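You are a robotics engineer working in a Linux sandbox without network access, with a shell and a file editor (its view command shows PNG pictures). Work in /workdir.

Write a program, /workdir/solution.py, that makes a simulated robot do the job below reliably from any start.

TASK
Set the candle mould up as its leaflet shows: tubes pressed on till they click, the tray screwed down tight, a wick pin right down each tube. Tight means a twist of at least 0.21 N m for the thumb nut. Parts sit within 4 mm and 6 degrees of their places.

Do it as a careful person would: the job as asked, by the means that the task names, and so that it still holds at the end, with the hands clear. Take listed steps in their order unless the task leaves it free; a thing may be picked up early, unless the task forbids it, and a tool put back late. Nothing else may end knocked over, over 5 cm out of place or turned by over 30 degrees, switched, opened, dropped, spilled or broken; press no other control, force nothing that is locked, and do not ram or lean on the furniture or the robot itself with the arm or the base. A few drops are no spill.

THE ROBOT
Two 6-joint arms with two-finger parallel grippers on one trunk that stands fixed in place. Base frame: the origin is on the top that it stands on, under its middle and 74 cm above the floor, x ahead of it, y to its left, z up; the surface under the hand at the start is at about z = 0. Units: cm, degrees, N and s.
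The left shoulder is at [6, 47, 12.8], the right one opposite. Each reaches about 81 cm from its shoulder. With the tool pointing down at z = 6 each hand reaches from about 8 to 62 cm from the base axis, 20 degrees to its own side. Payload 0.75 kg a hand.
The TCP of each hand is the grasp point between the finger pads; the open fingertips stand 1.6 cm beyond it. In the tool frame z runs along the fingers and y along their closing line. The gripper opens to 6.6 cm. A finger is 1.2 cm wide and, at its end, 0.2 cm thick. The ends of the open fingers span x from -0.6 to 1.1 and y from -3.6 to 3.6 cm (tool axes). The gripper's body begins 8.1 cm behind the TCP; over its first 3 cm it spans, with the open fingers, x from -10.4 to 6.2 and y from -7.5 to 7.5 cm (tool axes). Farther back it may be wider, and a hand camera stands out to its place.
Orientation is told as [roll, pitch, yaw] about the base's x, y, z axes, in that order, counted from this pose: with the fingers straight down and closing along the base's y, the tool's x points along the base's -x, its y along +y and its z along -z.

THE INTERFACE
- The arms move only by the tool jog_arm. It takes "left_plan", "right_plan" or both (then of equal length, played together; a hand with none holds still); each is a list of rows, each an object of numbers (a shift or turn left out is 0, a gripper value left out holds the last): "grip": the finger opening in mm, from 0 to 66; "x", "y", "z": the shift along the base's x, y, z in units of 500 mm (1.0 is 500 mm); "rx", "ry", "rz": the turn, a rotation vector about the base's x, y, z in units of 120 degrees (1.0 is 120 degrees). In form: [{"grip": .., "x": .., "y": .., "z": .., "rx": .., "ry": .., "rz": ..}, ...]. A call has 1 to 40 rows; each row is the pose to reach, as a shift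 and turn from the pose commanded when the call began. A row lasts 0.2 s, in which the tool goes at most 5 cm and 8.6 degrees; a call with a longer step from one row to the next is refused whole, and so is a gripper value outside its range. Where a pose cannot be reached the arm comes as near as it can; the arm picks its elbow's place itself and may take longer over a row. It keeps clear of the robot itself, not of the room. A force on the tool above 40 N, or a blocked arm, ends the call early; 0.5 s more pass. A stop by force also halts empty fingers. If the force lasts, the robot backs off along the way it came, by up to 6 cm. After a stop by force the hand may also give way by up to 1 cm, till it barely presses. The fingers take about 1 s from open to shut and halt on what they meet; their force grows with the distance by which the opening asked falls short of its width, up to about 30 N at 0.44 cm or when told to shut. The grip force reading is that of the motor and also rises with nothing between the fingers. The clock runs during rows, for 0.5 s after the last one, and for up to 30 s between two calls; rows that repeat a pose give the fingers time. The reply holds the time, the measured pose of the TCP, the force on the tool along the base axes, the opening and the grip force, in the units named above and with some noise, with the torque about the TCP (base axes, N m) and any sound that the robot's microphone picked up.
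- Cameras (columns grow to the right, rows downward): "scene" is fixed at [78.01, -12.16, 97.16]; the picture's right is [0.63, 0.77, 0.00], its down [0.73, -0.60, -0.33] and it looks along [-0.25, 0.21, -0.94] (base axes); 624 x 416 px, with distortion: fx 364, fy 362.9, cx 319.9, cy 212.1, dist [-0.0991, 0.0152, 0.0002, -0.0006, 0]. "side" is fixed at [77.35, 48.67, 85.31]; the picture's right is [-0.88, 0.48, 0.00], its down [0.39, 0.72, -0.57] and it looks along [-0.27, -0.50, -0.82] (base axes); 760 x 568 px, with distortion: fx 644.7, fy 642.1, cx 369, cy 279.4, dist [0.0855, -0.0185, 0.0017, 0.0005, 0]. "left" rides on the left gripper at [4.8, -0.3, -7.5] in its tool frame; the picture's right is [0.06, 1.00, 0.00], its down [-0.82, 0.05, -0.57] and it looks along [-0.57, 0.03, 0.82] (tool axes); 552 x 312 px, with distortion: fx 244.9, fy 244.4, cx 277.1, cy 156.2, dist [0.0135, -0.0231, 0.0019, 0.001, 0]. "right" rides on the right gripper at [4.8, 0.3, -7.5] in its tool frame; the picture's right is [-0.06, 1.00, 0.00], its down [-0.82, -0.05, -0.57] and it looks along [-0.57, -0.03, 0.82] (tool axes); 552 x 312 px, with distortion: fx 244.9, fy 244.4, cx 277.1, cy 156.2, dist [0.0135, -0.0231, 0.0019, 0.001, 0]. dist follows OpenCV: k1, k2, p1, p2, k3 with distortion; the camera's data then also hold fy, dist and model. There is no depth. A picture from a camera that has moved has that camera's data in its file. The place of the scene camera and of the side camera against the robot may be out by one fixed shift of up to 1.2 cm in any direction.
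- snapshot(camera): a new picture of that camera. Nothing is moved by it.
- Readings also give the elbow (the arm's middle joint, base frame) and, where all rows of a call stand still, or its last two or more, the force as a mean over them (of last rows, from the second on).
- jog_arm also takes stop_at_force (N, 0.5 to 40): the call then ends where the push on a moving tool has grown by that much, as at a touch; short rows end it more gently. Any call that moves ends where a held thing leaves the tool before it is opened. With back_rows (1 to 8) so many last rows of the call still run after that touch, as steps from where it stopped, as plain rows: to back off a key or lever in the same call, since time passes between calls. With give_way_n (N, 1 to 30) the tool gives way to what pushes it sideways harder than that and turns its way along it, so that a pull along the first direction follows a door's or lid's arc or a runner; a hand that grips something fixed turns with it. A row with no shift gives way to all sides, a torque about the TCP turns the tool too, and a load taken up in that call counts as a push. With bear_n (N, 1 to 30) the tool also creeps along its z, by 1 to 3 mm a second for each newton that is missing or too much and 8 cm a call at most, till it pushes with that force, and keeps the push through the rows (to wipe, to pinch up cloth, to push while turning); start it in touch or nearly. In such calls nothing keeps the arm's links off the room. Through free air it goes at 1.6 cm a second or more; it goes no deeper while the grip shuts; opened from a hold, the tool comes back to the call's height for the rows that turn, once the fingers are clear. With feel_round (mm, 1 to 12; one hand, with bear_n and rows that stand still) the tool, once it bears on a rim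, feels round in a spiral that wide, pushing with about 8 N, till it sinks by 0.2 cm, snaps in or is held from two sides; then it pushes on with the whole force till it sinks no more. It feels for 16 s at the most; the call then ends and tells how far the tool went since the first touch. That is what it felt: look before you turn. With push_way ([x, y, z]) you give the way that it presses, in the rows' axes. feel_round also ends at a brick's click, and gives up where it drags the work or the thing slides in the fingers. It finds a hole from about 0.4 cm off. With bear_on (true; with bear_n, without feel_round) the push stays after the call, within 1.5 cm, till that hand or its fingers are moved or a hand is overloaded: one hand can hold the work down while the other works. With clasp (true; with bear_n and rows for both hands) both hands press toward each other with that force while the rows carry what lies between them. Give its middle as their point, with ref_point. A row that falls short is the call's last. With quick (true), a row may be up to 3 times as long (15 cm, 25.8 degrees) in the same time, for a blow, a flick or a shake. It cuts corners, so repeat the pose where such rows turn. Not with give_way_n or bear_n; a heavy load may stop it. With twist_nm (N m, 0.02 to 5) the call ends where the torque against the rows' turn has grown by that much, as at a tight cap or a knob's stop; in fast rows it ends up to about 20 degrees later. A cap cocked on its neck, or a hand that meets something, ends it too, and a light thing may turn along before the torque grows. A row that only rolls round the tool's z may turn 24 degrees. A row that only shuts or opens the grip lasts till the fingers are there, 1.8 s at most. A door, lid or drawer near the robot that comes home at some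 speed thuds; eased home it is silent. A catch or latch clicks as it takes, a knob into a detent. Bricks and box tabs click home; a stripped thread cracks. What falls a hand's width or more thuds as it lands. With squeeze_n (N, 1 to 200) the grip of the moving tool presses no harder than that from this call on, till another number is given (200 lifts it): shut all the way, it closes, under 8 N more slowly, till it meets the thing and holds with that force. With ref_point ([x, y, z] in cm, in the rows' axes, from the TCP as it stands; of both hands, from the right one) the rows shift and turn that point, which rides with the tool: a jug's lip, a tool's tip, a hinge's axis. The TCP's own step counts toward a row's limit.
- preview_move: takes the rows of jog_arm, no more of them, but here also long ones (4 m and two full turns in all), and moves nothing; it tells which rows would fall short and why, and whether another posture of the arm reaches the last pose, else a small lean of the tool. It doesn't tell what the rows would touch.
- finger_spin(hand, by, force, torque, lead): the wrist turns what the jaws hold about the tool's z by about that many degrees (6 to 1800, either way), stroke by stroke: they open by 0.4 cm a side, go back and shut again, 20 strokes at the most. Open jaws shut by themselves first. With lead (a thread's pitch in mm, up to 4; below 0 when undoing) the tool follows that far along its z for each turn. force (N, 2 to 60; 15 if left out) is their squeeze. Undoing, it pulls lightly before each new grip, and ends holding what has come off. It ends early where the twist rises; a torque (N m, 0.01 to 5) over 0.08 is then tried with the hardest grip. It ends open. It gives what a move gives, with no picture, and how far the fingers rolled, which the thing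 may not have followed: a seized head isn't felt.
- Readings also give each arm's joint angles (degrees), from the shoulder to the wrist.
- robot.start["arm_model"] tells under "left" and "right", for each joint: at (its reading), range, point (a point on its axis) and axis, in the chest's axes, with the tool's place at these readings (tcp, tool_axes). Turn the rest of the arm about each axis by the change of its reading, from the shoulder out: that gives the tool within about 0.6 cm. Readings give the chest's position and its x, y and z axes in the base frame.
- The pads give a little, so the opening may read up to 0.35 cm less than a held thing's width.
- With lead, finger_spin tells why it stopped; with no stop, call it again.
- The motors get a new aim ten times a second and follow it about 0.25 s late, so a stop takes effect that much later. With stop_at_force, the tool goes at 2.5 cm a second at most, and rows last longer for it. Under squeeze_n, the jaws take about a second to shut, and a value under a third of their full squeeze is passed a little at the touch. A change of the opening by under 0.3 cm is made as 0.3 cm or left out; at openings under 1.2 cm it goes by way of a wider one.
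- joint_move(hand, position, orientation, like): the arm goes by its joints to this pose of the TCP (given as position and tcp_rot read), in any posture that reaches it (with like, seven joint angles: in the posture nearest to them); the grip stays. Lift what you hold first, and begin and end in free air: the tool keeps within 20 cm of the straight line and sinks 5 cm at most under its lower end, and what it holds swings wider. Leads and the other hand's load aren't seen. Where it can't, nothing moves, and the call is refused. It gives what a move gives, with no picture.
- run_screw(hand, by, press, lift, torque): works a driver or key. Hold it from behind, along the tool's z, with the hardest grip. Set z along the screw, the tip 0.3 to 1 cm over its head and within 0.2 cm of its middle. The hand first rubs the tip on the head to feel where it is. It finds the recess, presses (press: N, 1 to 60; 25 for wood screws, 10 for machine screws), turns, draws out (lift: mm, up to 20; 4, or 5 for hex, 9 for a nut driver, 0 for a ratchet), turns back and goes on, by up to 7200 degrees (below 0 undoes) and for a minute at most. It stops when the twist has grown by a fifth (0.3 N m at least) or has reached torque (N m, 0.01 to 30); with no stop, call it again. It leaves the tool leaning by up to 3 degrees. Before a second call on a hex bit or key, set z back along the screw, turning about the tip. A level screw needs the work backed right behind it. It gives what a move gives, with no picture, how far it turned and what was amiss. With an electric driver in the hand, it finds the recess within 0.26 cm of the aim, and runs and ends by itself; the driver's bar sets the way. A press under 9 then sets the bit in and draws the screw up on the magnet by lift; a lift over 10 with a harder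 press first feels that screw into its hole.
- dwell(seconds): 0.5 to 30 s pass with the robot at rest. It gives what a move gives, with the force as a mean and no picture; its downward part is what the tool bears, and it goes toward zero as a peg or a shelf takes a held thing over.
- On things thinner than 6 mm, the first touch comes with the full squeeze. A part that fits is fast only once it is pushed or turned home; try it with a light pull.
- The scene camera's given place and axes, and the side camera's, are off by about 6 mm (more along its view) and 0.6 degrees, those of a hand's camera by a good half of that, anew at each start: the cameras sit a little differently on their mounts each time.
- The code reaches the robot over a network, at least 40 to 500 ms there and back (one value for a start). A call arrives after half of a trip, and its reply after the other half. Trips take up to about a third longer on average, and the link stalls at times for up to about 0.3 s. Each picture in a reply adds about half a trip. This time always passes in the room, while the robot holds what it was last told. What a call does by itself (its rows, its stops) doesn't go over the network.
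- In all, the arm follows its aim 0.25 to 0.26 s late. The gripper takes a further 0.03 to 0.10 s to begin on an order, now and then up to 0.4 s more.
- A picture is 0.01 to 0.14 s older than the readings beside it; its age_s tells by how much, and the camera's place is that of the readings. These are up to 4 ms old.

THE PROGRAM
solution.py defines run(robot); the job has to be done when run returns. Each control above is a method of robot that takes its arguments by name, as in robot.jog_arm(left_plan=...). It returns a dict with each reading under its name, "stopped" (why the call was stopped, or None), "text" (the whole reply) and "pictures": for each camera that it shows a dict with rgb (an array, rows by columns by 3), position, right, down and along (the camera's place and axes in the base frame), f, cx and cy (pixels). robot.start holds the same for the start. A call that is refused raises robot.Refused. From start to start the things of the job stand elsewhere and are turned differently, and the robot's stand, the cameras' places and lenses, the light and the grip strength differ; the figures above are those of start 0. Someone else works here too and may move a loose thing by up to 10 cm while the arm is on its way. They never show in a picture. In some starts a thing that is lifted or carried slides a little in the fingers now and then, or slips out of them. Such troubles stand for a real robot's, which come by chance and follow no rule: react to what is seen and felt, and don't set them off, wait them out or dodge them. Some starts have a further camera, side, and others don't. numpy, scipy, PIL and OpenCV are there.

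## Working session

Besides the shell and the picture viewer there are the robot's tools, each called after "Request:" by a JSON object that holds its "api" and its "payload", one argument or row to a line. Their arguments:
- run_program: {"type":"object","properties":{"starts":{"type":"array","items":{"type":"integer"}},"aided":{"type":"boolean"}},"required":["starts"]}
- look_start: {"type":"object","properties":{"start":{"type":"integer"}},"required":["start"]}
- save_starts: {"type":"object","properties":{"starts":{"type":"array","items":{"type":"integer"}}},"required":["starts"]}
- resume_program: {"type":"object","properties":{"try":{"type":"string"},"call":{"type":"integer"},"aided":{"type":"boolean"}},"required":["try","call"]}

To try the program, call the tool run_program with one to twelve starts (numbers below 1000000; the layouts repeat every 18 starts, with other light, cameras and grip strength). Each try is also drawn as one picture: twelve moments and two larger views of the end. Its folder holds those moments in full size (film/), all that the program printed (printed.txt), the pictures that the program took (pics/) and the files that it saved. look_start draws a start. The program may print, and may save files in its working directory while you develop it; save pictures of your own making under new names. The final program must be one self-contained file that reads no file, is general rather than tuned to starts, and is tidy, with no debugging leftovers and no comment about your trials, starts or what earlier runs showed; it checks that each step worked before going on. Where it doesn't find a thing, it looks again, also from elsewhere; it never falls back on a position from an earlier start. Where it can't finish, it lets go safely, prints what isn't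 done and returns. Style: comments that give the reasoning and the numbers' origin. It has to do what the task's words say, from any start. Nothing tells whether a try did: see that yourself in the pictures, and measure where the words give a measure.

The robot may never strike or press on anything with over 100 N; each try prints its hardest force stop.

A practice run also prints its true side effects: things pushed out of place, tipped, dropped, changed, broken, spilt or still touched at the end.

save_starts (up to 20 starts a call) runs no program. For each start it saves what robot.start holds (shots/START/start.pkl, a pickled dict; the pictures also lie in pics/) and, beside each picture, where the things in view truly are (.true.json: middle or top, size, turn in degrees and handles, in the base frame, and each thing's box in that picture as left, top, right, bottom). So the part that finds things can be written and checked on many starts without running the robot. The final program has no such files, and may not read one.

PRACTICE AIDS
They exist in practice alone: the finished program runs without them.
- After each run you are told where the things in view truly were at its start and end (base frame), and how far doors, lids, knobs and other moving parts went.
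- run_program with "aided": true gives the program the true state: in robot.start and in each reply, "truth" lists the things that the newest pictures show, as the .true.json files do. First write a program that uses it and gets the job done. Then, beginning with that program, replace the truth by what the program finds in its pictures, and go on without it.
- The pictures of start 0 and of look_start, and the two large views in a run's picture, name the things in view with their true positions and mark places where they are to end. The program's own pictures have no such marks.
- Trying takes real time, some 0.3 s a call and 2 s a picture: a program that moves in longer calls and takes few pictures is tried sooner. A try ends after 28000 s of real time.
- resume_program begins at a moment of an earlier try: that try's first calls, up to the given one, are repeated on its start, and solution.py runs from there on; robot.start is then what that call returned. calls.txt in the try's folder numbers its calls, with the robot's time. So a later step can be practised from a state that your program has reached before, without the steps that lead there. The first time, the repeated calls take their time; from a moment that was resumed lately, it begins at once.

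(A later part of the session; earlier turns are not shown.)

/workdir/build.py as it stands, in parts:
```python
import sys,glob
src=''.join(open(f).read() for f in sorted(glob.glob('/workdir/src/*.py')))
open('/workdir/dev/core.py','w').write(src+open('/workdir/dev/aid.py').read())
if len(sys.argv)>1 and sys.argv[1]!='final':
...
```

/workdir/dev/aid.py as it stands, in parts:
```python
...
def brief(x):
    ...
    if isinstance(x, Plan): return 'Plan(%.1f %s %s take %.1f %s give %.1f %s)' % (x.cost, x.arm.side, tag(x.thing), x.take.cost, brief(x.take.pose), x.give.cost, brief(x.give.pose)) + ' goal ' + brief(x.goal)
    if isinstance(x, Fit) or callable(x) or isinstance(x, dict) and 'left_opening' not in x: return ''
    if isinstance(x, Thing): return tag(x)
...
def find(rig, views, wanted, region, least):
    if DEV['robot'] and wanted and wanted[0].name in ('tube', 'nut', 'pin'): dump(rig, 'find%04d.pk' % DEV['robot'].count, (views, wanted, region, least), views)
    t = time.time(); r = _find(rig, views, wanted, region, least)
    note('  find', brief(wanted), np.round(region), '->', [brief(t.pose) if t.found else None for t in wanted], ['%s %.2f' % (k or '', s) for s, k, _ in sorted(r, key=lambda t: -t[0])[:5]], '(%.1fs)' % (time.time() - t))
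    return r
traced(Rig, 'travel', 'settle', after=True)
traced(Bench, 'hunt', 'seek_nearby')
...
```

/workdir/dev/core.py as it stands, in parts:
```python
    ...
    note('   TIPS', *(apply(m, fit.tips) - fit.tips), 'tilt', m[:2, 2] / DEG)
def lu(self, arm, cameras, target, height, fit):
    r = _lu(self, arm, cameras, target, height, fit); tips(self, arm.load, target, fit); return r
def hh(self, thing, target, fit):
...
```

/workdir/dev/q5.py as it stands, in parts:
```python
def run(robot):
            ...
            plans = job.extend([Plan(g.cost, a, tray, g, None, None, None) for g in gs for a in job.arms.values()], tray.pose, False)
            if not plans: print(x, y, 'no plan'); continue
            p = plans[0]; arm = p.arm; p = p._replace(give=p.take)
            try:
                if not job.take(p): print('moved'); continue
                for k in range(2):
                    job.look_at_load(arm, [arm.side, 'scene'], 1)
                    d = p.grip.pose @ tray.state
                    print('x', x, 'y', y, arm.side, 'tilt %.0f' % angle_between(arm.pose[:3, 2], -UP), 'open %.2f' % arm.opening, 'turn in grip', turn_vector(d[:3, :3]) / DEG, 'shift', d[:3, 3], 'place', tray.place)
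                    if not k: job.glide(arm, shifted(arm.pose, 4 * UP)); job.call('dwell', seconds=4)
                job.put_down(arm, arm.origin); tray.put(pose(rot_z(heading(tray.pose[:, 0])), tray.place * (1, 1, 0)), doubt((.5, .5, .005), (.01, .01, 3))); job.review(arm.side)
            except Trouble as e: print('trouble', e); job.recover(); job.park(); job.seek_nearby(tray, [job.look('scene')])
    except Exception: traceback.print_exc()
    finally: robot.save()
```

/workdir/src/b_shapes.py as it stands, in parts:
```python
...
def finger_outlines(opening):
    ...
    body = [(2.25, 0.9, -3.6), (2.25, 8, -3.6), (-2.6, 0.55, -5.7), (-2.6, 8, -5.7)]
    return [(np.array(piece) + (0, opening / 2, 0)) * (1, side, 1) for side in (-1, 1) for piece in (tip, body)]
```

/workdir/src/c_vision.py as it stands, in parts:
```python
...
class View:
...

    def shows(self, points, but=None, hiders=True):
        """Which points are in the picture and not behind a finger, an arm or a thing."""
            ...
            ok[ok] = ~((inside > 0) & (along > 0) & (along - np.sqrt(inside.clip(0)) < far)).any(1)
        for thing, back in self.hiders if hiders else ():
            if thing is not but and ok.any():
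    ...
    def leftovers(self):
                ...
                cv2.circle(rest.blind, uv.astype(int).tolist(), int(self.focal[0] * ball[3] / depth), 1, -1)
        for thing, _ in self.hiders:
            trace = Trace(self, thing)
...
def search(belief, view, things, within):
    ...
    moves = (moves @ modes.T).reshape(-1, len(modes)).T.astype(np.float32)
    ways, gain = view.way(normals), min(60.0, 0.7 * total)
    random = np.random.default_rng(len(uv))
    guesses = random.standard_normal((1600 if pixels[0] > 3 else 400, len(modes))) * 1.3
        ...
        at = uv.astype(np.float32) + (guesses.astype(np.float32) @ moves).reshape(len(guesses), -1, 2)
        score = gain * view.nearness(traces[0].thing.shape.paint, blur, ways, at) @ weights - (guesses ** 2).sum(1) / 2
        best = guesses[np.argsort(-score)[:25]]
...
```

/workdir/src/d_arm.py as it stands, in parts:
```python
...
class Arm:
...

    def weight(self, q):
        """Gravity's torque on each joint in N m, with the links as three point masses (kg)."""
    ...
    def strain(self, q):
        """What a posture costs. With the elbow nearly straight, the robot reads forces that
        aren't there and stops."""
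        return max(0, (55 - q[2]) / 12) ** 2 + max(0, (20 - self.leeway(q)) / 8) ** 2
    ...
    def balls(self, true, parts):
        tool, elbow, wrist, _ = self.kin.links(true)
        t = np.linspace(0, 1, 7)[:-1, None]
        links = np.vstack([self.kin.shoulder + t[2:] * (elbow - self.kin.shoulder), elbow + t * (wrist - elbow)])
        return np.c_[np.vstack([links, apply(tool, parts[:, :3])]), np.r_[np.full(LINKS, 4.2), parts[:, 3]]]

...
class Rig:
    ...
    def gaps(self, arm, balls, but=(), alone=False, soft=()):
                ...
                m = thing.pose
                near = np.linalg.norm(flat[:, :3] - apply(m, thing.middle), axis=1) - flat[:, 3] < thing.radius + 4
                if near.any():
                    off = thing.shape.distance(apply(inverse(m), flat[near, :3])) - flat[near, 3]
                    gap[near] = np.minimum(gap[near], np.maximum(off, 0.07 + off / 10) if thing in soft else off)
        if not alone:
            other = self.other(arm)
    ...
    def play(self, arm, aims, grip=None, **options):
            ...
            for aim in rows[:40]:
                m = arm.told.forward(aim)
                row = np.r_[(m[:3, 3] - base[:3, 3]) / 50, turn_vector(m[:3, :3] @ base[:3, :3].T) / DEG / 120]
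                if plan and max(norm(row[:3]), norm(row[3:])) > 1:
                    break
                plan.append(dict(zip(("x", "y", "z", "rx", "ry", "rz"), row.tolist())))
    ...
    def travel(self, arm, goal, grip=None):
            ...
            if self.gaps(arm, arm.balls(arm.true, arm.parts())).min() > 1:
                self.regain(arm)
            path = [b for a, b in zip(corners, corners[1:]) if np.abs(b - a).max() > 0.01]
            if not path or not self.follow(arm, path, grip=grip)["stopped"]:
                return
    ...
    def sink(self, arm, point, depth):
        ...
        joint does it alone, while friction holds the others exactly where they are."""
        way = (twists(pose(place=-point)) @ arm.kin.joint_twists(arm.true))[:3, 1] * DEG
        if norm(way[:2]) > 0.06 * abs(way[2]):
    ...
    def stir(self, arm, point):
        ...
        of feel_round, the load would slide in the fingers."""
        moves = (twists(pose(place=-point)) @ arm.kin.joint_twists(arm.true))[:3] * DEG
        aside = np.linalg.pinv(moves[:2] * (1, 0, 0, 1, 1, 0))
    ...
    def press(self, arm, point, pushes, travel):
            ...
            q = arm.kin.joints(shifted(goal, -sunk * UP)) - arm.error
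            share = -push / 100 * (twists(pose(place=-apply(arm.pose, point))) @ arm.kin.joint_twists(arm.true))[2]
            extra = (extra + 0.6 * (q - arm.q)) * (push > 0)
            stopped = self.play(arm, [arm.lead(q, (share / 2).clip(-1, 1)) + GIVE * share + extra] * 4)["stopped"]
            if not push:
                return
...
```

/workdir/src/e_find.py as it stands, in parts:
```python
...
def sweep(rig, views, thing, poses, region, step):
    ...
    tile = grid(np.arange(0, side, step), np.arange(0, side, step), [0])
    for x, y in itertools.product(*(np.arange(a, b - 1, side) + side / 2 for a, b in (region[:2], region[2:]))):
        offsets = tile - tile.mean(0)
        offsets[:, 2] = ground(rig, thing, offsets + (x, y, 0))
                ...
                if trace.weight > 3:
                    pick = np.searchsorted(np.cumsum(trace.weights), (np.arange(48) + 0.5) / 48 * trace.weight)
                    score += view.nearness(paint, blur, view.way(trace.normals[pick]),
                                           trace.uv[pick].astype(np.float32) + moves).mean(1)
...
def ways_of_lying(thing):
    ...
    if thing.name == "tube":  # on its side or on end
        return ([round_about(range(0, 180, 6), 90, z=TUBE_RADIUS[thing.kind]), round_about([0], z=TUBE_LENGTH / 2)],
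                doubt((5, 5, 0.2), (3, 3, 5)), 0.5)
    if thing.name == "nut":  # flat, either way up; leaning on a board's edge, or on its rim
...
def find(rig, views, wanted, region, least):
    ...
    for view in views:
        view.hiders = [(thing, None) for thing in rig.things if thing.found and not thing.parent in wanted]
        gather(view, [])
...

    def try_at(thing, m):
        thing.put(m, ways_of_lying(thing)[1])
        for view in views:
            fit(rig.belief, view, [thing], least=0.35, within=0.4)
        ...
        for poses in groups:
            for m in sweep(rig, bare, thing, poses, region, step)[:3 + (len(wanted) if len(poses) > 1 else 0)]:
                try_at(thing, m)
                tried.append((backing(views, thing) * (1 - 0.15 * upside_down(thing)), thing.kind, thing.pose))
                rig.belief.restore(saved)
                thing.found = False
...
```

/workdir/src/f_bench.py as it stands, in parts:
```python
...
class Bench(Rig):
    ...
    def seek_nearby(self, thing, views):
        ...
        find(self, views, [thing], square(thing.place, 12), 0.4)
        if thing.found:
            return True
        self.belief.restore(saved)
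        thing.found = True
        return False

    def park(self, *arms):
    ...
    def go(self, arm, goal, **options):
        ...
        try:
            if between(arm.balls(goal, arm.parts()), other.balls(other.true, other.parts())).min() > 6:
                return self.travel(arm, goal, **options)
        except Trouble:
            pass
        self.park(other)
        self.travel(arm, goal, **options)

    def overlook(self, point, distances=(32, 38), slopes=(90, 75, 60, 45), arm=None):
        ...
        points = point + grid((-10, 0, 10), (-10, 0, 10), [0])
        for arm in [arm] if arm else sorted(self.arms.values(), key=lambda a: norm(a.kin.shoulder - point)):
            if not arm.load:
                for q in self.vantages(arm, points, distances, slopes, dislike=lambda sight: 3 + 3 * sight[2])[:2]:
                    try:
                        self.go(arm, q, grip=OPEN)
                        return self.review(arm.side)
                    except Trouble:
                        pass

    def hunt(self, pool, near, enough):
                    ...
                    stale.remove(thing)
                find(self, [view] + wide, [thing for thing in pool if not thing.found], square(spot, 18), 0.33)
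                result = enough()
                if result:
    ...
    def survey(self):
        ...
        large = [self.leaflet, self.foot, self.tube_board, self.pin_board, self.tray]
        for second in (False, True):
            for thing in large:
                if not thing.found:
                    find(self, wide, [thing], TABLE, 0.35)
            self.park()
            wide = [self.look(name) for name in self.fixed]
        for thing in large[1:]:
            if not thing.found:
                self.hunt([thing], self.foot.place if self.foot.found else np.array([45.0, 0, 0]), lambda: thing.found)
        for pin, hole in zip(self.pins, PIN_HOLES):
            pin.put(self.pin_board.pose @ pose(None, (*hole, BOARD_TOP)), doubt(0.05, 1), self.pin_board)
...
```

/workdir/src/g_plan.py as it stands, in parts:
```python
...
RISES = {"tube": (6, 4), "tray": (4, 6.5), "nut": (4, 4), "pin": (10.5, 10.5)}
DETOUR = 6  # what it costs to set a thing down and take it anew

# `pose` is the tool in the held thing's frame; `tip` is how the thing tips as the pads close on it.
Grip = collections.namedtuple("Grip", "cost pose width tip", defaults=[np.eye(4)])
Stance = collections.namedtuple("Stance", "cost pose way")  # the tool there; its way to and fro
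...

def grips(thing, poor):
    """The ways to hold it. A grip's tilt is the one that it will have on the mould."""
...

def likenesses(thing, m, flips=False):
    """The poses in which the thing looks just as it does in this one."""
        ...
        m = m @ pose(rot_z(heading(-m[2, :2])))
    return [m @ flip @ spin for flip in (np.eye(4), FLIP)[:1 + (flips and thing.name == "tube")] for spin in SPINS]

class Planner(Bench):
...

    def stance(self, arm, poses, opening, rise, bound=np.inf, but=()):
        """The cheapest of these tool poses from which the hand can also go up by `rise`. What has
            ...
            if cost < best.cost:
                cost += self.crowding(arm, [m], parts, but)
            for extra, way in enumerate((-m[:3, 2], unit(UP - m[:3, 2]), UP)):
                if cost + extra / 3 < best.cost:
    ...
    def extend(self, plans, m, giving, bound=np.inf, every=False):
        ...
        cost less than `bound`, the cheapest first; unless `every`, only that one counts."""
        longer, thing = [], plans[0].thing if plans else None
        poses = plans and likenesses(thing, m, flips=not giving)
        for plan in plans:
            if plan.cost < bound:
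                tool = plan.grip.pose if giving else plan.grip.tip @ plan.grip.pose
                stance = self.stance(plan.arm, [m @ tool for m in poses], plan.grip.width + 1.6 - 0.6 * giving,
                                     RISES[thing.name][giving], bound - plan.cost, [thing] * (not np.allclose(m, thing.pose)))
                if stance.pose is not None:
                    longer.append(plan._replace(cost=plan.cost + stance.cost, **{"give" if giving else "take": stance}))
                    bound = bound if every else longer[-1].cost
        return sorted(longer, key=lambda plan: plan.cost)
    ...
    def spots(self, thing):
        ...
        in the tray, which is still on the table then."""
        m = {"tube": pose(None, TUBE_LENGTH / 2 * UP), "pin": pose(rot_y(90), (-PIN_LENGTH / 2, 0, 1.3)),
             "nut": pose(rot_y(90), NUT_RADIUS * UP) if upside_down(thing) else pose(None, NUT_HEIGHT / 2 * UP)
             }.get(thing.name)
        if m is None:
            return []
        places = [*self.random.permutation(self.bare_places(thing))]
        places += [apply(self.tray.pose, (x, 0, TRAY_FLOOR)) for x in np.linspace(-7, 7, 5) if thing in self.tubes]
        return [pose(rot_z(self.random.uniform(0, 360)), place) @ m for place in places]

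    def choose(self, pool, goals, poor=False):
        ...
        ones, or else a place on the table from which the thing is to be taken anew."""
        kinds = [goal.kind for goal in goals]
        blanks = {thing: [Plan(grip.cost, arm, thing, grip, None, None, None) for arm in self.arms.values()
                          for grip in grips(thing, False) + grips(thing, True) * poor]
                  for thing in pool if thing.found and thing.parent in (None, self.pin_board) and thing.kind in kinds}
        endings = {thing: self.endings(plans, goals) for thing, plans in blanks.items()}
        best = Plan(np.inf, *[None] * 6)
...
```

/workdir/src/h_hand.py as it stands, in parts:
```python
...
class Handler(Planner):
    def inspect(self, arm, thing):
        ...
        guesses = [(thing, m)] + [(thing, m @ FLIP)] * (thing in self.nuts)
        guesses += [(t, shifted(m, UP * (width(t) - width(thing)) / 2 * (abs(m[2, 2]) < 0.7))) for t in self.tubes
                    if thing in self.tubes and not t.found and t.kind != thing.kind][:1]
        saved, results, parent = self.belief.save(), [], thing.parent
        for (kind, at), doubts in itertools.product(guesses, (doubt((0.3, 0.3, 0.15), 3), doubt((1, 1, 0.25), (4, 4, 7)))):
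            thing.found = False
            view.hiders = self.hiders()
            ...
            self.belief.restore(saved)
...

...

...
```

```bash
cd /workdir && cat > /tmp/e1.py <<'E'
import sys,re; sys.path.insert(0,'/tmp')
from ed import sub
B,C,D,E,F,G,H,I='b_shapes.py c_vision.py d_arm.py e_find.py f_bench.py g_plan.py h_hand.py i_job.py'.split()
sub(B,'''    return [(np.array(piece) + (0, opening / 2, 0)) * (1, side, 1) for side in (-1, 1) for piece in (tip, body)]''',
'''    return [(np.array(piece) + (0, opening / 2, 0)) * (1, side, 1)
            for side in (-1, 1) for piece in (tip, body)]''')
sub(C,'def shows(self, points, but=None, hiders=True):','def shows(self, points, but=None):')
sub(C,'in self.hiders if hiders else ():','in self.hiders:')
sub(C,'''    ways, gain = view.way(normals), min(60.0, 0.7 * total)
''','''    ways, gain, paint = view.way(normals), min(60.0, 0.7 * total), traces[0].thing.shape.paint
''')
sub(C,'view.nearness(traces[0].thing.shape.paint, blur, ways, at)','view.nearness(paint, blur, ways, at)')
sub(D,'''        t = np.linspace(0, 1, 7)[:-1, None]
        links = np.vstack([self.kin.shoulder + t[2:] * (elbow - self.kin.shoulder), elbow + t * (wrist - elbow)])
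''','''        t, shoulder = np.linspace(0, 1, 7)[:-1, None], self.kin.shoulder
        links = np.vstack([shoulder + t[2:] * (elbow - shoulder), elbow + t * (wrist - elbow)])
''')
sub(D,'''                near = np.linalg.norm(flat[:, :3] - apply(m, thing.middle), axis=1) - flat[:, 3] < thing.radius + 4
''','''                far = np.linalg.norm(flat[:, :3] - apply(m, thing.middle), axis=1) - flat[:, 3]
                near = far < thing.radius + 4
''')
sub(D,'''                    gap[near] = np.minimum(gap[near], np.maximum(off, 0.07 + off / 10) if thing in soft else off)
''','''                    off = np.maximum(off, 0.07 + off / 10) if thing in soft else off
                    gap[near] = np.minimum(gap[near], off)
''')
sub(D,'''                m = arm.told.forward(aim)
                row = np.r_[(m[:3, 3] - base[:3, 3]) / 50, turn_vector(m[:3, :3] @ base[:3, :3].T) / DEG / 120]
''','''                m = arm.told.forward(aim)
                shift, angles = m[:3, 3] - base[:3, 3], turn_vector(m[:3, :3] @ base[:3, :3].T) / DEG
                row = np.r_[shift / 50, angles / 120]  # the rows' units
''')
sub(D,'''    def weight(self, q):''','''    def moves(self, point):
        """3x6: how a point that rides with the tool shifts for a degree of each joint."""
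        return (twists(pose(place=-point)) @ self.kin.joint_twists(self.true))[:3] * DEG

    def weight(self, q):''')
sub(D,'''way = (twists(pose(place=-point)) @ arm.kin.joint_twists(arm.true))[:3, 1] * DEG''','''way = arm.moves(point)[:, 1]''')
sub(D,'''moves = (twists(pose(place=-point)) @ arm.kin.joint_twists(arm.true))[:3] * DEG''','''moves = arm.moves(point)''')
sub(D,'''share = -push / 100 * (twists(pose(place=-apply(arm.pose, point))) @ arm.kin.joint_twists(arm.true))[2]''',
'''share = -push / 100 * arm.moves(apply(arm.pose, point))[2] / DEG  # N m''')
sub(D,'''            stopped = self.play(arm, [arm.lead(q, (share / 2).clip(-1, 1)) + GIVE * share + extra] * 4)["stopped"]
''','''            aim = arm.lead(q, (share / 2).clip(-1, 1)) + GIVE * share + extra
            stopped = self.play(arm, [aim] * 4)["stopped"]
''')
sub(D,'''        """What a posture costs. With the elbow nearly straight, the robot reads forces that
        aren't there and stops."""''','''        """What a posture costs. Near a limit there is no room to correct, and with the elbow
        nearly straight, friction reads as a force that stops the arm."""''')
sub(E,'''    for x, y in itertools.product(*(np.arange(a, b - 1, side) + side / 2 for a, b in (region[:2], region[2:]))):
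''','''    xs, ys = (np.arange(a, b - 1, side) + side / 2 for a, b in (region[:2], region[2:]))
    for x, y in itertools.product(xs, ys):
''')
sub(E,'''                    pick = np.searchsorted(np.cumsum(trace.weights), (np.arange(48) + 0.5) / 48 * trace.weight)
''','''                    evenly = (np.arange(48) + 0.5) / 48 * trace.weight
                    pick = np.searchsorted(np.cumsum(trace.weights), evenly)
''')
sub(E,'''        return ([round_about(range(0, 180, 6), 90, z=TUBE_RADIUS[thing.kind]), round_about([0], z=TUBE_LENGTH / 2)],
                doubt((5, 5, 0.2), (3, 3, 5)), 0.5)''','''        return ([round_about(range(0, 180, 6), 90, z=TUBE_RADIUS[thing.kind]),
                 round_about([0], z=TUBE_LENGTH / 2)], doubt((5, 5, 0.2), (3, 3, 5)), 0.5)''')
sub(E,'''            for m in sweep(rig, bare, thing, poses, region, step)[:3 + (len(wanted) if len(poses) > 1 else 0)]:
                try_at(thing, m)
                tried.append((backing(views, thing) * (1 - 0.15 * upside_down(thing)), thing.kind, thing.pose))
''','''            for m in sweep(rig, bare, thing, poses, region, step)[:3 + len(wanted) * (len(poses) > 1)]:
                try_at(thing, m)
                support = backing(views, thing) * (1 - 0.15 * upside_down(thing))
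                tried.append((support, thing.kind, thing.pose))
''')
sub(E,'''                try_at(thing, m)
    return tried
''','''                try_at(thing, m)
''')
sub(E,'thing.found and not thing.parent in wanted]','thing.found and thing.parent not in wanted]')
sub(F,'''        for arm in [arm] if arm else sorted(self.arms.values(), key=lambda a: norm(a.kin.shoulder - point)):
            if not arm.load:
                for q in self.vantages(arm, points, distances, slopes, dislike=lambda sight: 3 + 3 * sight[2])[:2]:
                    try:
                        self.go(arm, q, grip=OPEN)
                        return self.review(arm.side)
                    except Trouble:
                        pass
''','''        arms = [arm] if arm else sorted(self.arms.values(), key=lambda a: norm(a.kin.shoulder - point))
        for arm in [arm for arm in arms if not arm.load]:
            for q in self.vantages(arm, points, distances, slopes, None, lambda sight: 3 + 3 * sight[2])[:2]:
                with contextlib.suppress(Trouble):
                    self.go(arm, q, grip=OPEN)
                    return self.review(arm.side)
        return None
''')
sub(F,'''                find(self, [view] + wide, [thing for thing in pool if not thing.found], square(spot, 18), 0.33)
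''','''                missing = [thing for thing in pool if not thing.found]
                find(self, [view] + wide, missing, square(spot, 18), 0.33)
''')
sub(F,'''        for second in (False, True):
''','''        for _ in range(2):  # the second time, the arms are out of the picture
''')
sub(F,'''                self.hunt([thing], self.foot.place if self.foot.found else np.array([45.0, 0, 0]), lambda: thing.found)
''','''                near = self.foot.place if self.foot.found else np.array([np.mean(TABLE[:2]), 0, 0])
                self.hunt([thing], near, lambda: thing.found)
''')
sub(F,'''        try:
            if between(arm.balls(goal, arm.parts()), other.balls(other.true, other.parts())).min() > 6:
                return self.travel(arm, goal, **options)
        except Trouble:
            pass
''','''        if between(arm.balls(goal, arm.parts()), other.balls(other.true, other.parts())).min() > 6:
            with contextlib.suppress(Trouble):
                self.travel(arm, goal, **options)
                return
''')
# seek_nearby's result is not used
sub(F,'''        if thing.found:
            return True
        self.belief.restore(saved)
        thing.found = True
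        return False
''','''        if not thing.found:
            self.belief.restore(saved)
            thing.found = True
''')
s=open('/workdir/src/'+G).read()
a=s.index('def grips(thing, poor):'); b=s.index('def likenesses(')
s=s[:a]+'''LEANS = list(itertools.product(range(0, 71, 10), (0, 180)))  # the hand's tilt and roll


def tube_grips(tube, poor):
    """Pressing is the harder for the wrist, the more it is tilted."""
    holds = [(z, 1.15) for z in (3.7, 2.5, 0.5, -1.5)] + [(3.7, 0.5)] if poor else [(2.5, 0.5), (0.5, 0.5)]
    return [Grip((tilt / 60) ** 2 + abs(2.5 - z) / 3 + (roll == 0) / 2,
                 grip_at((0, 0, z), tilt, roll, depth), width(tube))
            for tilt in range(25, 76 + 10 * poor, 10) for roll in (0, 180) for z, depth in holds]


def tray_grips(tray, poor):
    """Across both walls or by one, but not where a fingertip would catch in a large hole. At the
    end of its reach the hand has to lean away from a side wall, and so tips the tray up."""
    holds = [(x, y, 0) for x in ((6.5, 9) if poor else (0, 5.2, 7.5)) for y in (0, -2.62, 2.62)]
    holds += [(10, y, 90 * way) for y in ((-1.4, 1.4) if poor else (0,)) for way in (-1, 1)]
    level = [Grip((tilt / 50) ** 2 + (x / 4) ** 2 + (y != 0 or azimuth != 0) / 2,
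                  low_grip(-x, y, TRAY_FLOOR, tilt + 5 * poor, roll, azimuth),
                  TRAY_WALL if y or azimuth else width(tray))
             for tilt, roll in LEANS for x, y, azimuth in holds]
    tipping = [Grip((tilt / 50) ** 2 + (x / 4) ** 2 + tip / 5, low_grip(-x, y, 0.35, tilt, roll), TRAY_WALL,
                    pose(rot_x(-tip * np.sign(y)), (0, y, 0)) @ pose(None, (0, -y, 0)))
               for tilt, roll in LEANS * poor for x in (7, 8.8) for y in (-2.62, 2.62) for tip in (12, 22)]
    return level + tipping


def nut_grips(nut, poor):
    sides = (np.eye(4), FLIP)[:1 + upside_down(nut)]
    return [Grip((tilt / 30) ** 2 + (side is FLIP), side @ low_grip(0, 0, -NUT_HEIGHT / 2, tilt, roll),
                 width(nut)) for tilt, roll in LEANS * (not poor) for side in sides]


def pin_grips(pin, poor):
    """The own camera sees a pin's tip past its head, and within the picture, only at some tilts.
    A pin that lies has to be taken with the very fingertips, or they would meet the table."""
    holds = [(0.5, 1.3), (0.5, 1.45), (1.0, 1.35)] if poor else [(1.0, 0.9)]
    return [Grip((tilt / 60) ** 2 + 1.5 * (tilt in (20, 30) if roll else tilt > 10),
                 grip_at((0, 0, PIN_LENGTH - below), tilt, roll, depth), width(pin))
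            for tilt, roll in LEANS + [(80, 180)] * poor for below, depth in holds]


def grips(thing, poor):
    """The good ways to hold it, and if asked also the poor ones. A grip's tilt is the one that it
    will have on the mould."""
    ways = {"tube": tube_grips, "tray": tray_grips, "nut": nut_grips, "pin": pin_grips}[thing.name]
    return ways(thing, False) + (ways(thing, True) if poor else [])


'''+s[b:]
open('/workdir/src/'+G,'w').write(s)
sub(G,'''DETOUR = 6  # what it costs to set a thing down and take it anew


''' if False else '''    return [m @ flip @ spin for flip in (np.eye(4), FLIP)[:1 + (flips and thing.name == "tube")] for spin in SPINS]''',
'''    ends = (np.eye(4), FLIP)[:1 + (flips and thing.name == "tube")]
    return [m @ end @ spin for end in ends for spin in SPINS]''')
sub(G,'''    def stance(self, arm, poses''','''    def blind(self, arm, m):
        """Whether a post of the mould would stand close in front of the hand's camera. Then only the
        other camera sees the load, and its distance from that one may be 4 mm out."""
        eye = self.cameras[arm.side].state[:3, 3]
        near, far = apply(inverse(self.foot.pose) @ m, [eye, 0.35 * eye])
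        return self.foot.shape.hides(far[None], near, 0.3)[0]

    def stance(self, arm, poses''')
sub(G,'''                cost += self.crowding(arm, [m], parts, but)
''','''                cost += self.crowding(arm, [m], parts, but) + DETOUR * self.blind(arm, m)
''')
sub(G,'''        longer, thing = [], plans[0].thing if plans else None
        poses = plans and likenesses(thing, m, flips=not giving)
        for plan in plans:
            if plan.cost < bound:
                tool = plan.grip.pose if giving else plan.grip.tip @ plan.grip.pose
                stance = self.stance(plan.arm, [m @ tool for m in poses], plan.grip.width + 1.6 - 0.6 * giving,
                                     RISES[thing.name][giving], bound - plan.cost, [thing] * (not np.allclose(m, thing.pose)))
                if stance.pose is not None:
                    longer.append(plan._replace(cost=plan.cost + stance.cost, **{"give" if giving else "take": stance}))
''','''        if not plans:
            return []
        longer, thing, field = [], plans[0].thing, "give" if giving else "take"
        poses, gone = likenesses(thing, m, flips=not giving), [thing] * (not np.allclose(m, thing.pose))
        for plan in plans:
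            if plan.cost < bound:
                tool = plan.grip.pose if giving else plan.grip.tip @ plan.grip.pose
                opening, rise = plan.grip.width + (1 if giving else 1.6), RISES[thing.name][giving]
                stance = self.stance(plan.arm, [m @ tool for m in poses], opening, rise, bound - plan.cost, gone)
                if stance.pose is not None:
                    longer.append(plan._replace(cost=plan.cost + stance.cost, **{field: stance}))
''')
sub(G,'''        m = {"tube": pose(None, TUBE_LENGTH / 2 * UP), "pin": pose(rot_y(90), (-PIN_LENGTH / 2, 0, 1.3)),
             "nut": pose(rot_y(90), NUT_RADIUS * UP) if upside_down(thing) else pose(None, NUT_HEIGHT / 2 * UP)
             }.get(thing.name)
        if m is None:
            return []
        places = [*self.random.permutation(self.bare_places(thing))]
        places += [apply(self.tray.pose, (x, 0, TRAY_FLOOR)) for x in np.linspace(-7, 7, 5) if thing in self.tubes]
''','''        if thing is self.tray:
            return []
        m = {"tube": pose(None, TUBE_LENGTH / 2 * UP), "nut": pose(None, NUT_HEIGHT / 2 * UP),
             "pin": pose(rot_y(90), (-PIN_LENGTH / 2, 0, 1.3))}[thing.name]
        m = pose(rot_y(90), NUT_RADIUS * UP) if upside_down(thing) else m
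        places = list(self.random.permutation(self.bare_places(thing)))
        if thing in self.tubes:
            places += [apply(self.tray.pose, (x, 0, TRAY_FLOOR)) for x in np.linspace(-7, 7, 5)]
''')
sub(G,'''        kinds = [goal.kind for goal in goals]
        blanks = {thing: [Plan(grip.cost, arm, thing, grip, None, None, None) for arm in self.arms.values()
                          for grip in grips(thing, False) + grips(thing, True) * poor]
                  for thing in pool if thing.found and thing.parent in (None, self.pin_board) and thing.kind in kinds}
''','''        loose = [thing for thing in pool if thing.found and thing.parent in (None, self.pin_board)]
        blanks = {thing: [Plan(grip.cost, arm, thing, grip, None, None, None)
                          for arm in self.arms.values() for grip in grips(thing, poor)]
                  for thing in loose if any(goal.kind == thing.kind for goal in goals)}
''')
sub(H,'''        guesses += [(t, shifted(m, UP * (width(t) - width(thing)) / 2 * (abs(m[2, 2]) < 0.7))) for t in self.tubes
                    if thing in self.tubes and not t.found and t.kind != thing.kind][:1]
        saved, results, parent = self.belief.save(), [], thing.parent
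        for (kind, at), doubts in itertools.product(guesses, (doubt((0.3, 0.3, 0.15), 3), doubt((1, 1, 0.25), (4, 4, 7)))):
''','''        guesses += [(t, shifted(m, UP * (width(t) - width(thing)) / 2 * (abs(m[2, 2]) < 0.7)))
                    for t in self.tubes if thing in self.tubes and not t.found and t.kind != thing.kind][:1]
        saved, results, parent = self.belief.save(), [], thing.parent
        near, far = doubt((0.3, 0.3, 0.15), 3), doubt((1, 1, 0.25), (4, 4, 7))
        for (kind, at), doubts in itertools.product(guesses, (near, far)):
''')
sub(H,'''            results.append((odds - 0.2 * (kind is not thing or upside_down(kind)), support, kind, self.belief.save()))
''','''            odds -= 0.2 * (kind is not thing or upside_down(kind))
            results.append((odds, support, kind, self.belief.save()))
''')
sub(H,'''        if support < (0.3 if thing in self.tubes else 0.45):  # a tube mirrors the wood, which hides its outline
''','''        if support < (0.3 if thing in self.tubes else 0.45):  # steel mirrors the wood, which hides its outline
''')
sub(H,'''        def dislike(line):
            return (1.5 if across == arm.side else 6) * (line @ sight) ** 2 + 4 * (unit(line[:2]) @ hidden[:2]) ** 4
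''','''        def dislike(line):
            alike = (1.5 if across == arm.side else 6) * (line @ sight) ** 2
            return alike + 4 * (unit(line[:2]) @ hidden[:2]) ** 4
''')
sub(H,'''            at, weights = apply(goal @ arm.load.state, fit.tips).mean(0), (1, 1, 0.3, fit.lever, fit.lever, fit.span)
''','''            at = apply(goal @ arm.load.state, fit.tips).mean(0)
''')
sub(H,'''        self.regain(arm)
        for _ in range(5):
''','''        weights = (1, 1, 0.3, fit.lever, fit.lever, fit.span)
        self.regain(arm)
        for _ in range(5):
''')
sub(H,'''            self.sink(arm, points.mean(0), min(-0.3, thing.place[2] - target.pose[2, 3] - fit.entry) - fit.gap)
''','''            sunk = target.pose[2, 3] + fit.entry - thing.place[2]
            self.sink(arm, points.mean(0), -max(0.3, sunk) - fit.gap)
''')
sub(H,'''        """Carry the load over its place and start it into it. A camera tells little about the
        distance along its line of sight, so in doubt, or after a miss, it looks from another side.
        A nut, whose bore has only 1 mm to spare, or a tube can then also be felt into place."""''',
'''        """Carry the load over its place and lower it a little way in. A camera tells little about
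        the distance along its line of sight, so in doubt, or after a miss, it looks from another
        side. A nut that misses (its bore has 1 mm to spare) is felt into place at once, a tube from
        the third miss on; the tray and a pin would only be bent out of the grip."""''')
sub(I,'''        self.seats = [Place(self.foot, pose(None, (x, 0, TUBE_TOP - TUBE_LENGTH / 2)), kind) for x, kind in SEATS]
        self.deck = Place(self.foot, pose(None, TUBE_TOP * UP))
        self.studs = [Place(self.foot, pose(None, (x, 0, THREAD_TOP + NUT_HEIGHT / 2))) for x in (-POST_X, POST_X)]
        self.holes = [Place(self.tray, pose(None, (x, 0, TRAY_FLOOR + PIN_HEAD - PIN_LENGTH))) for x, _ in SEATS]
''','''        self.seats = [Place(self.foot, pose(None, (x, 0, TUBE_TOP - TUBE_LENGTH / 2)), kind)
                      for x, kind in SEATS]
        self.deck = Place(self.foot, pose(None, TUBE_TOP * UP))
        self.studs = [Place(self.foot, pose(None, (x, 0, THREAD_TOP + NUT_HEIGHT / 2)))
                      for x in (-POST_X, POST_X)]
        self.holes = [Place(self.tray, pose(None, (x, 0, TRAY_FLOOR + PIN_HEAD - PIN_LENGTH)))
                      for x, _ in SEATS]
''')
sub(I,'''  # it counts as loose, and as in the way till a close look says no''','''  # it counts as loose, and in the way till a close look says no''')
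sub(I,'''            tip = np.array([PAD_MIDDLE + np.sign(tilt) * (-0.4 if roll else 0.5), 0, 1.6])  # its lowest corner
''','''            tip = np.array([PAD_MIDDLE + np.sign(tilt) * (-0.4 if roll else 0.5), 0, 1.6])  # lowest corner
''')
sub(I,'''                    best = min(best, (max(costs) + (tilt / 20) ** 2 + 2 * (tilt > 0) + 30 / (n - 1), arm, poses), key=lambda b: b[0])
''','''                    cost = max(costs) + (tilt / 20) ** 2 + 2 * (tilt > 0) + 30 / (n - 1)
                    best = (cost, arm, poses) if cost < best[0] else best
''')
sub(I,'''            note('F twist %.2f turns %.2f' % (best, turns), np.array(read), idle(np.array(steps)) if turns < len(steps) / 35 else '')
''','')
sub(I,'''        note('F nut', nut.place - stud.pose[:3, 3])
''','')
sub(I,'''        cameras = self.enter(arm, hole, Fit(entry, 0.4, 0.9, [np.zeros(3)], 0.07, 1.5, 0.1, around(0.3, (entry, entry + 2))), 8)
''','''        fit = Fit(entry, 0.4, 0.9, [np.zeros(3)], 0.07, 1.5, 0.1, around(0.3, (entry, entry + 2)))
        cameras = self.enter(arm, hole, fit, tries=8)
''')
# the tuple that describes an insertion no longer shadows the function fit()
for f in (H,I):
    p='/workdir/src/'+f; s=open(p).read()
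    s=re.sub(r'\bFit\b','Slot',s); s=re.sub(r'\bfit\.(?=[a-z])','slot.',s)
    s=s.replace(', fit):',', slot):').replace(', fit, tries',', slot, tries').replace(', fit)',', slot)').replace('        fit = Slot','        slot = Slot')
    open(p,'w').write(s)
E
python3 /tmp/e1.py && sed -i 's/isinstance(x, Fit)/isinstance(x, Slot)/' dev/aid.py && python3 - <<'E'
p='/workdir/dev/aid.py'; s=open(p).read()
old=s[s.index("    t = time.time(); r = _find"):s.index("traced(Rig, 'travel'")]
s=s.replace(old,'''    t = time.time(); _find(rig, views, wanted, region, least)
    note('  find', brief(wanted), np.round(region), '->', [brief(t.pose) if t.found else None for t in wanted], '(%.1fs)' % (time.time() - t))
_stroke = Job.stroke
def stroke(self, arm, poses, stops, idle=None):
    r = _stroke(self, arm, poses, stops, idle); note('F twist' if idle else 'F idle', np.array(r)); return r
Job.stroke = stroke
''')
open(p,'w').write(s)
E
python3 build.py final && cp solution.py /tmp/final_check.py && python3 build.py q12.py; grep -n '\bfit\b' src/h_hand.py src/i_job.py | cut -c1-140; awk 'length>110 {print FILENAME":"FNR": "$0}' src/*.py; python3 -m pyflakes /tmp/final_check.py 2>&1 | head; cat dev/world.py | head -40
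```

```text
src/h_hand.py:20:            fit(self.belief, view, [kind])
src/h_hand.py:97:                fit(self.belief, view, [thing], 0.55 if view.camera.parent is arm else 0.35)
src/i_job.py:194:        idle = np.polynomial.Polynomial.fit(steps, self.stroke(arm, poses, steps), 2 if len(steps) > 6 else 0)
src/g_plan.py:163:                 stance = self.stance(plan.arm, [m @ tool for m in poses], opening, rise, bound - plan.cost, gone)
src/h_hand.py:106:         if support < (0.3 if thing in self.tubes else 0.45):  # steel mirrors the wood, which hides its outline
src/h_hand.py:199:             if self.line_up(arm, cameras, target, slot.entry + slot.gap, slot) > slot.within / 2 and not attempt:
python3.13: No module named pyflakes
from core import *
from t9 import truth_of, R
def world(s, stage):
    r=R(); r.start=pickle.load(open(f'/workdir/shots/{s}/start.pkl','rb')); j=Job(r); T=truth_of(s); d=doubt(.01,.01)
    pins=iter(j.pins); nuts=iter(j.nuts)
    if not any(t['name']=='wick pin board' for t in T):
        P=[t for t in T if t['name']=='wick pin']; c=np.mean([t['centre'] for t in P],0); y=P[0]['yaw']
        T=T+[dict(name='wick pin board',centre=c-rot_z(y)@(0,4.5,0),yaw=y)]
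    for t in T:
        n=t['name']; c=np.array(t['centre'],float); flat=pose(rot_z(t['yaw']),(c[0],c[1],0))
        if 'foot' in n: j.foot.put(flat,d)
        elif 'tray' in n: j.tray.put(flat,d)
        elif n=='tube board': j.tube_board.put(flat,d)
        elif n=='wick pin board': j.pin_board.put(flat,d)
        elif 'leaflet' in n: j.leaflet.put((flat@pose(rot_z(180)) if flat[0,1]>0 else flat)@pose(rot_x(-LEAFLET_LEAN),(0,-9.87,0)),d)
        elif n=='wick pin': next(pins).put(pose(None,c-(0,0,PIN_LENGTH/2)),d,None)
        elif 'mould tube' in n and stage<0:
            [u for u in j.tubes if u.kind==n.split()[0] and not u.found][0].put(pose(rot_z(t['yaw'])@rot_x(t.get('tilt',0)),c),d)
    for t in T:
        if 'nut' in t['name']:
            c=np.array(t['centre'],float); o=apply(inverse(j.pin_board.pose),c); k=int(abs(o[1])-8>abs(o[0])-9); out=j.pin_board.pose[:3,k]*np.sign(o[k])
            next(nuts).put(pose(rot_z(heading(out))@rot_y(t['tilt']),c),d)
    for k,(x,kind) in enumerate(SEATS if stage>=0 else ()):
        t=[t for t in j.tubes if t.kind==kind and not t.found][0]; t.put(j.seats[k].pose,d,j.foot)
    if stage>0: j.tray.put(j.foot.pose@pose(None,(0,0,TUBE_TOP)),d,j.foot)
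    if stage>1:
        for n,st in zip(j.nuts,j.studs): n.put(shifted(st.pose,-.8*UP*(stage>2)),d,j.foot); st.thing=n
    j.view('scene',r.start['pictures']['scene'])
    for a in j.arms.values(): a.q=PARKED.copy()
    return j
def desc(p):
    if not p: return '   none   '
    return '%s %4.1f t%2.0f/%2.0f%s e%2.0f/%2.0f'%(p.arm.side[0],p.cost,angle_between(p.take.pose[:3,2],-UP),angle_between(p.give.pose[:3,2],-UP),'^' if p.give.pose[2,0]>0 else 'v',p.arm.reach(p.take.pose)[2],p.arm.reach(p.give.pose)[2])
```

```bash
cd /workdir && cat > /tmp/e2.py <<'E'
import sys,re; sys.path.insert(0,'/tmp')
from ed import sub
G,H='g_plan.py','h_hand.py'
sub(G,'''                stance = self.stance(plan.arm, [m @ tool for m in poses], opening, rise, bound - plan.cost, gone)
''','''                tools = [m @ tool for m in poses]
                stance = self.stance(plan.arm, tools, opening, rise, bound - plan.cost, gone)
''')
sub(H,'''        if support < (0.3 if thing in self.tubes else 0.45):  # steel mirrors the wood, which hides its outline
''','''        if support < (0.3 if thing in self.tubes else 0.45):  # steel mirrors the wood and shows less outline
''')
sub(H,'''            if self.line_up(arm, cameras, target, slot.entry + slot.gap, slot) > slot.within / 2 and not attempt:
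''','''            if self.line_up(arm, cameras, target, slot) > slot.within / 2 and not attempt:
''')
sub(H,'''    def line_up(self, arm, cameras, target, height, slot):
        """Look and correct till the load is `height` over the target. Tells the doubt about where
        its tips are."""
        weights = (1, 1, 0.3, slot.lever, slot.lever, slot.span)
''','''    def line_up(self, arm, cameras, target, slot):
        """Look and correct till the load hangs just over the target's mouth. Tells the doubt about
        where its tips are."""
        height, weights = slot.entry + slot.gap, (1, 1, 0.3, slot.lever, slot.lever, slot.span)
''')
sub(H,'''        side. A nut that misses (its bore has 1 mm to spare) is felt into place at once, a tube from
        the third miss on; the tray and a pin would only be bent out of the grip."""''',
'''        side. A nut, whose bore has only 1 mm to spare, is also felt into place after each miss,
        and a tube from its third miss on."""''')
p='/workdir/dev/aid.py'; s=open(p).read()
s=s.replace('def lu(self, arm, cameras, target, height, fit):\n    r = _lu(self, arm, cameras, target, height, fit)','def lu(self, arm, cameras, target, fit):\n    r = _lu(self, arm, cameras, target, fit)'); open(p,'w').write(s)
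E
python3 /tmp/e2.py && python3 build.py q12.py && awk 'length>110 {print FILENAME":"FNR": "$0}' src/*.py; cd dev; cat > t55.py <<'E'
from world import *
import core
core.note=lambda *a: None
real=Planner.blind
if sys.argv[2]=='0': Planner.blind=lambda *a: False
for s in range(int(sys.argv[1]),18,2):
    t0=time.time(); out=[]; j=world(s,-1)
    for k in range(9):
        goals=[x for x in j.seats if not x.thing]
        if not goals: break
        p=j.choose(j.tubes,goals)
        if not p: out.append('none'); break
        out.append('%s%s %.0f(%.1f,%.1f)%s'%(p.thing.kind[:2],p.arm.side[0],angle_between(p.give.pose[:3,2],-UP),p.take.cost,p.give.cost,('D' if not p.goal.base else '')+('B' if real(j,p.arm,p.give.pose) else '')))
        if p.goal.base: p.goal.fill(p.thing)
        else: p.thing.put(p.goal.pose,doubt(.01,.01))
    print('%2d'%s,' | '.join(out),'%.0fs'%(time.time()-t0),flush=True)
E
nproc; (python3 t55.py 0 0 > /tmp/a0 & python3 t55.py 1 0 > /tmp/a1 & wait); (python3 t55.py 0 1 > /tmp/b0 & python3 t55.py 1 1 > /tmp/b1 & wait); sort -n /tmp/a0 /tmp/a1; echo; sort -n /tmp/b0 /tmp/b1
```

```text
2
 0 slr 55(4.3,1.9) | str 35(1.1,0.2) | str 35(4.5,0.7) | slr 55(0.7,0.0) 14s
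 1 slr 75(4.6,5.9) | str 45(1.5,0.0) | str 35(4.7,0.7) | slr 85(3.0,1.0)B 13s
 2 slr 65(3.1,5.2) | str 55(1.0,2.4) | str 45(1.4,1.8) | slr 35(2.5,0.3) 11s
 3 slr 35(1.5,0.4) | str 25(1.1,0.5) | str 35(1.1,0.3) | slr 35(3.1,0.3) 10s
 4 str 45(1.0,0.2) | str 45(2.6,1.8) | slr 75(4.7,0.2)B | slr 85(4.6,6.7)D | sll 55(6.0,0.4)B 32s
 5 slr 65(3.1,4.3) | str 55(1.0,2.2) | str 45(3.1,0.6) | slr 65(2.2,3.5) 12s
 6 slr 55(4.6,5.5) | str 55(1.0,1.0) | slr 65(3.7,0.7) | str 45(13.3,2.0) 11s
 7 slr 65(1.0,3.6) | str 55(3.2,0.3) | slr 25(3.0,0.0) | str 45(5.4,0.4) 14s
 8 slr 65(4.7,1.4)D | sll 55(0.5,1.3) | slr 45(1.4,0.4)D | sll 45(0.6,0.7) | str 55(0.8,5.3) | str 45(2.7,4.8) 28s
 9 slr 55(1.6,1.1) | str 45(1.0,0.0) | str 45(1.1,1.8) | slr 35(3.8,0.3) 9s
10 slr 55(0.5,1.0) | str 55(1.0,0.0) | str 35(3.9,0.6) | slr 75(0.5,0.2)B 9s
11 slr 65(3.1,3.9) | str 55(1.0,0.4) | str 45(4.6,1.8) | slr 75(3.1,0.5)B 9s
12 str 55(1.0,0.8) | slr 45(4.5,5.7) | str 35(2.2,0.4) | slr 45(2.6,0.9)B 22s
13 slr 65(3.0,1.9) | str 55(1.0,0.0) | str 35(3.3,0.7) | slr 85(4.8,0.7)B 10s
14 slr 75(0.7,0.2)D | sll 45(0.6,0.1) | str 65(0.8,5.0) | slr 35(3.1,1.0) | stl 55(8.5,0.0)D | stl 25(1.2,0.0) 37s
15 slr 75(0.5,0.4) | str 45(1.0,0.0) | str 55(4.9,3.4) | slr 65(1.8,0.8) 13s
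16 slr 55(0.5,0.5) | str 45(1.0,0.2) | str 35(1.7,0.7) | slr 35(1.4,0.3) 8s
17 slr 65(1.1,2.4) | str 55(1.0,0.5) | str 65(5.1,0.9)D | str 35(1.1,0.3) | slr 75(3.3,0.2)B 12s

 0 slr 55(4.3,1.9) | str 35(1.1,0.2) | str 35(4.5,0.7) | slr 55(0.7,0.0) 16s
 1 slr 75(4.6,5.9) | str 45(1.5,0.0) | str 35(4.7,0.7) | slr 85(3.0,7.0)B 24s
 2 slr 65(3.1,5.2) | str 55(1.0,2.4) | str 45(1.4,1.8) | slr 35(2.5,0.3) 13s
 3 slr 35(1.5,0.4) | str 25(1.1,0.5) | str 35(1.1,0.3) | slr 35(3.1,0.3) 13s
 4 str 45(1.0,0.2) | str 45(2.6,1.8) | slr 75(4.7,0.0)D | slr 55(0.4,7.2) | slr 85(4.6,6.7)B 43s
 5 slr 65(3.1,4.3) | str 55(1.0,2.2) | str 45(3.1,0.6) | slr 65(2.2,3.5) 13s
 6 slr 55(4.6,5.5) | str 55(1.0,1.0) | slr 65(3.7,0.7) | str 45(13.3,2.0) 13s
 7 slr 65(1.0,3.6) | str 55(3.2,0.3) | slr 25(3.0,0.0) | str 45(5.4,0.4) 17s
 8 slr 65(4.7,1.4)D | sll 55(0.5,1.3) | slr 45(1.4,0.4)D | sll 45(0.6,0.7) | str 55(0.8,5.3) | str 45(2.7,4.8) 32s
 9 slr 55(1.6,1.1) | str 45(1.0,0.0) | str 45(1.1,1.8) | slr 35(3.8,0.3) 11s
10 slr 55(0.5,1.0) | str 55(1.0,0.0) | str 35(3.9,0.6) | slr 65(0.5,1.1) 11s
11 slr 65(3.1,3.9) | str 55(1.0,0.4) | str 45(4.6,1.8) | slr 55(3.6,3.3) 11s
12 str 55(1.0,0.8) | slr 45(4.5,5.7) | str 35(2.2,0.4) | slr 45(3.3,0.9) 27s
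13 slr 65(3.0,1.9) | str 55(1.0,0.0) | str 35(3.3,0.7) | slr 65(7.9,0.1) 14s
14 slr 75(0.7,0.2)D | sll 45(0.6,0.1) | str 65(0.8,5.0) | slr 35(3.1,1.0) | stl 55(8.5,0.0)D | stl 25(1.2,0.0) 45s
15 slr 75(0.5,0.4) | str 45(1.0,0.0) | str 55(4.9,3.4) | slr 65(1.8,0.8) 15s
16 slr 55(0.5,0.5) | str 45(1.0,0.2) | str 35(1.7,0.7) | slr 35(1.4,0.3) 10s
17 slr 65(1.1,2.4) | str 55(1.0,0.5) | str 65(5.1,0.9)D | str 35(1.1,0.3) | slr 65(4.5,0.7) 16s
```

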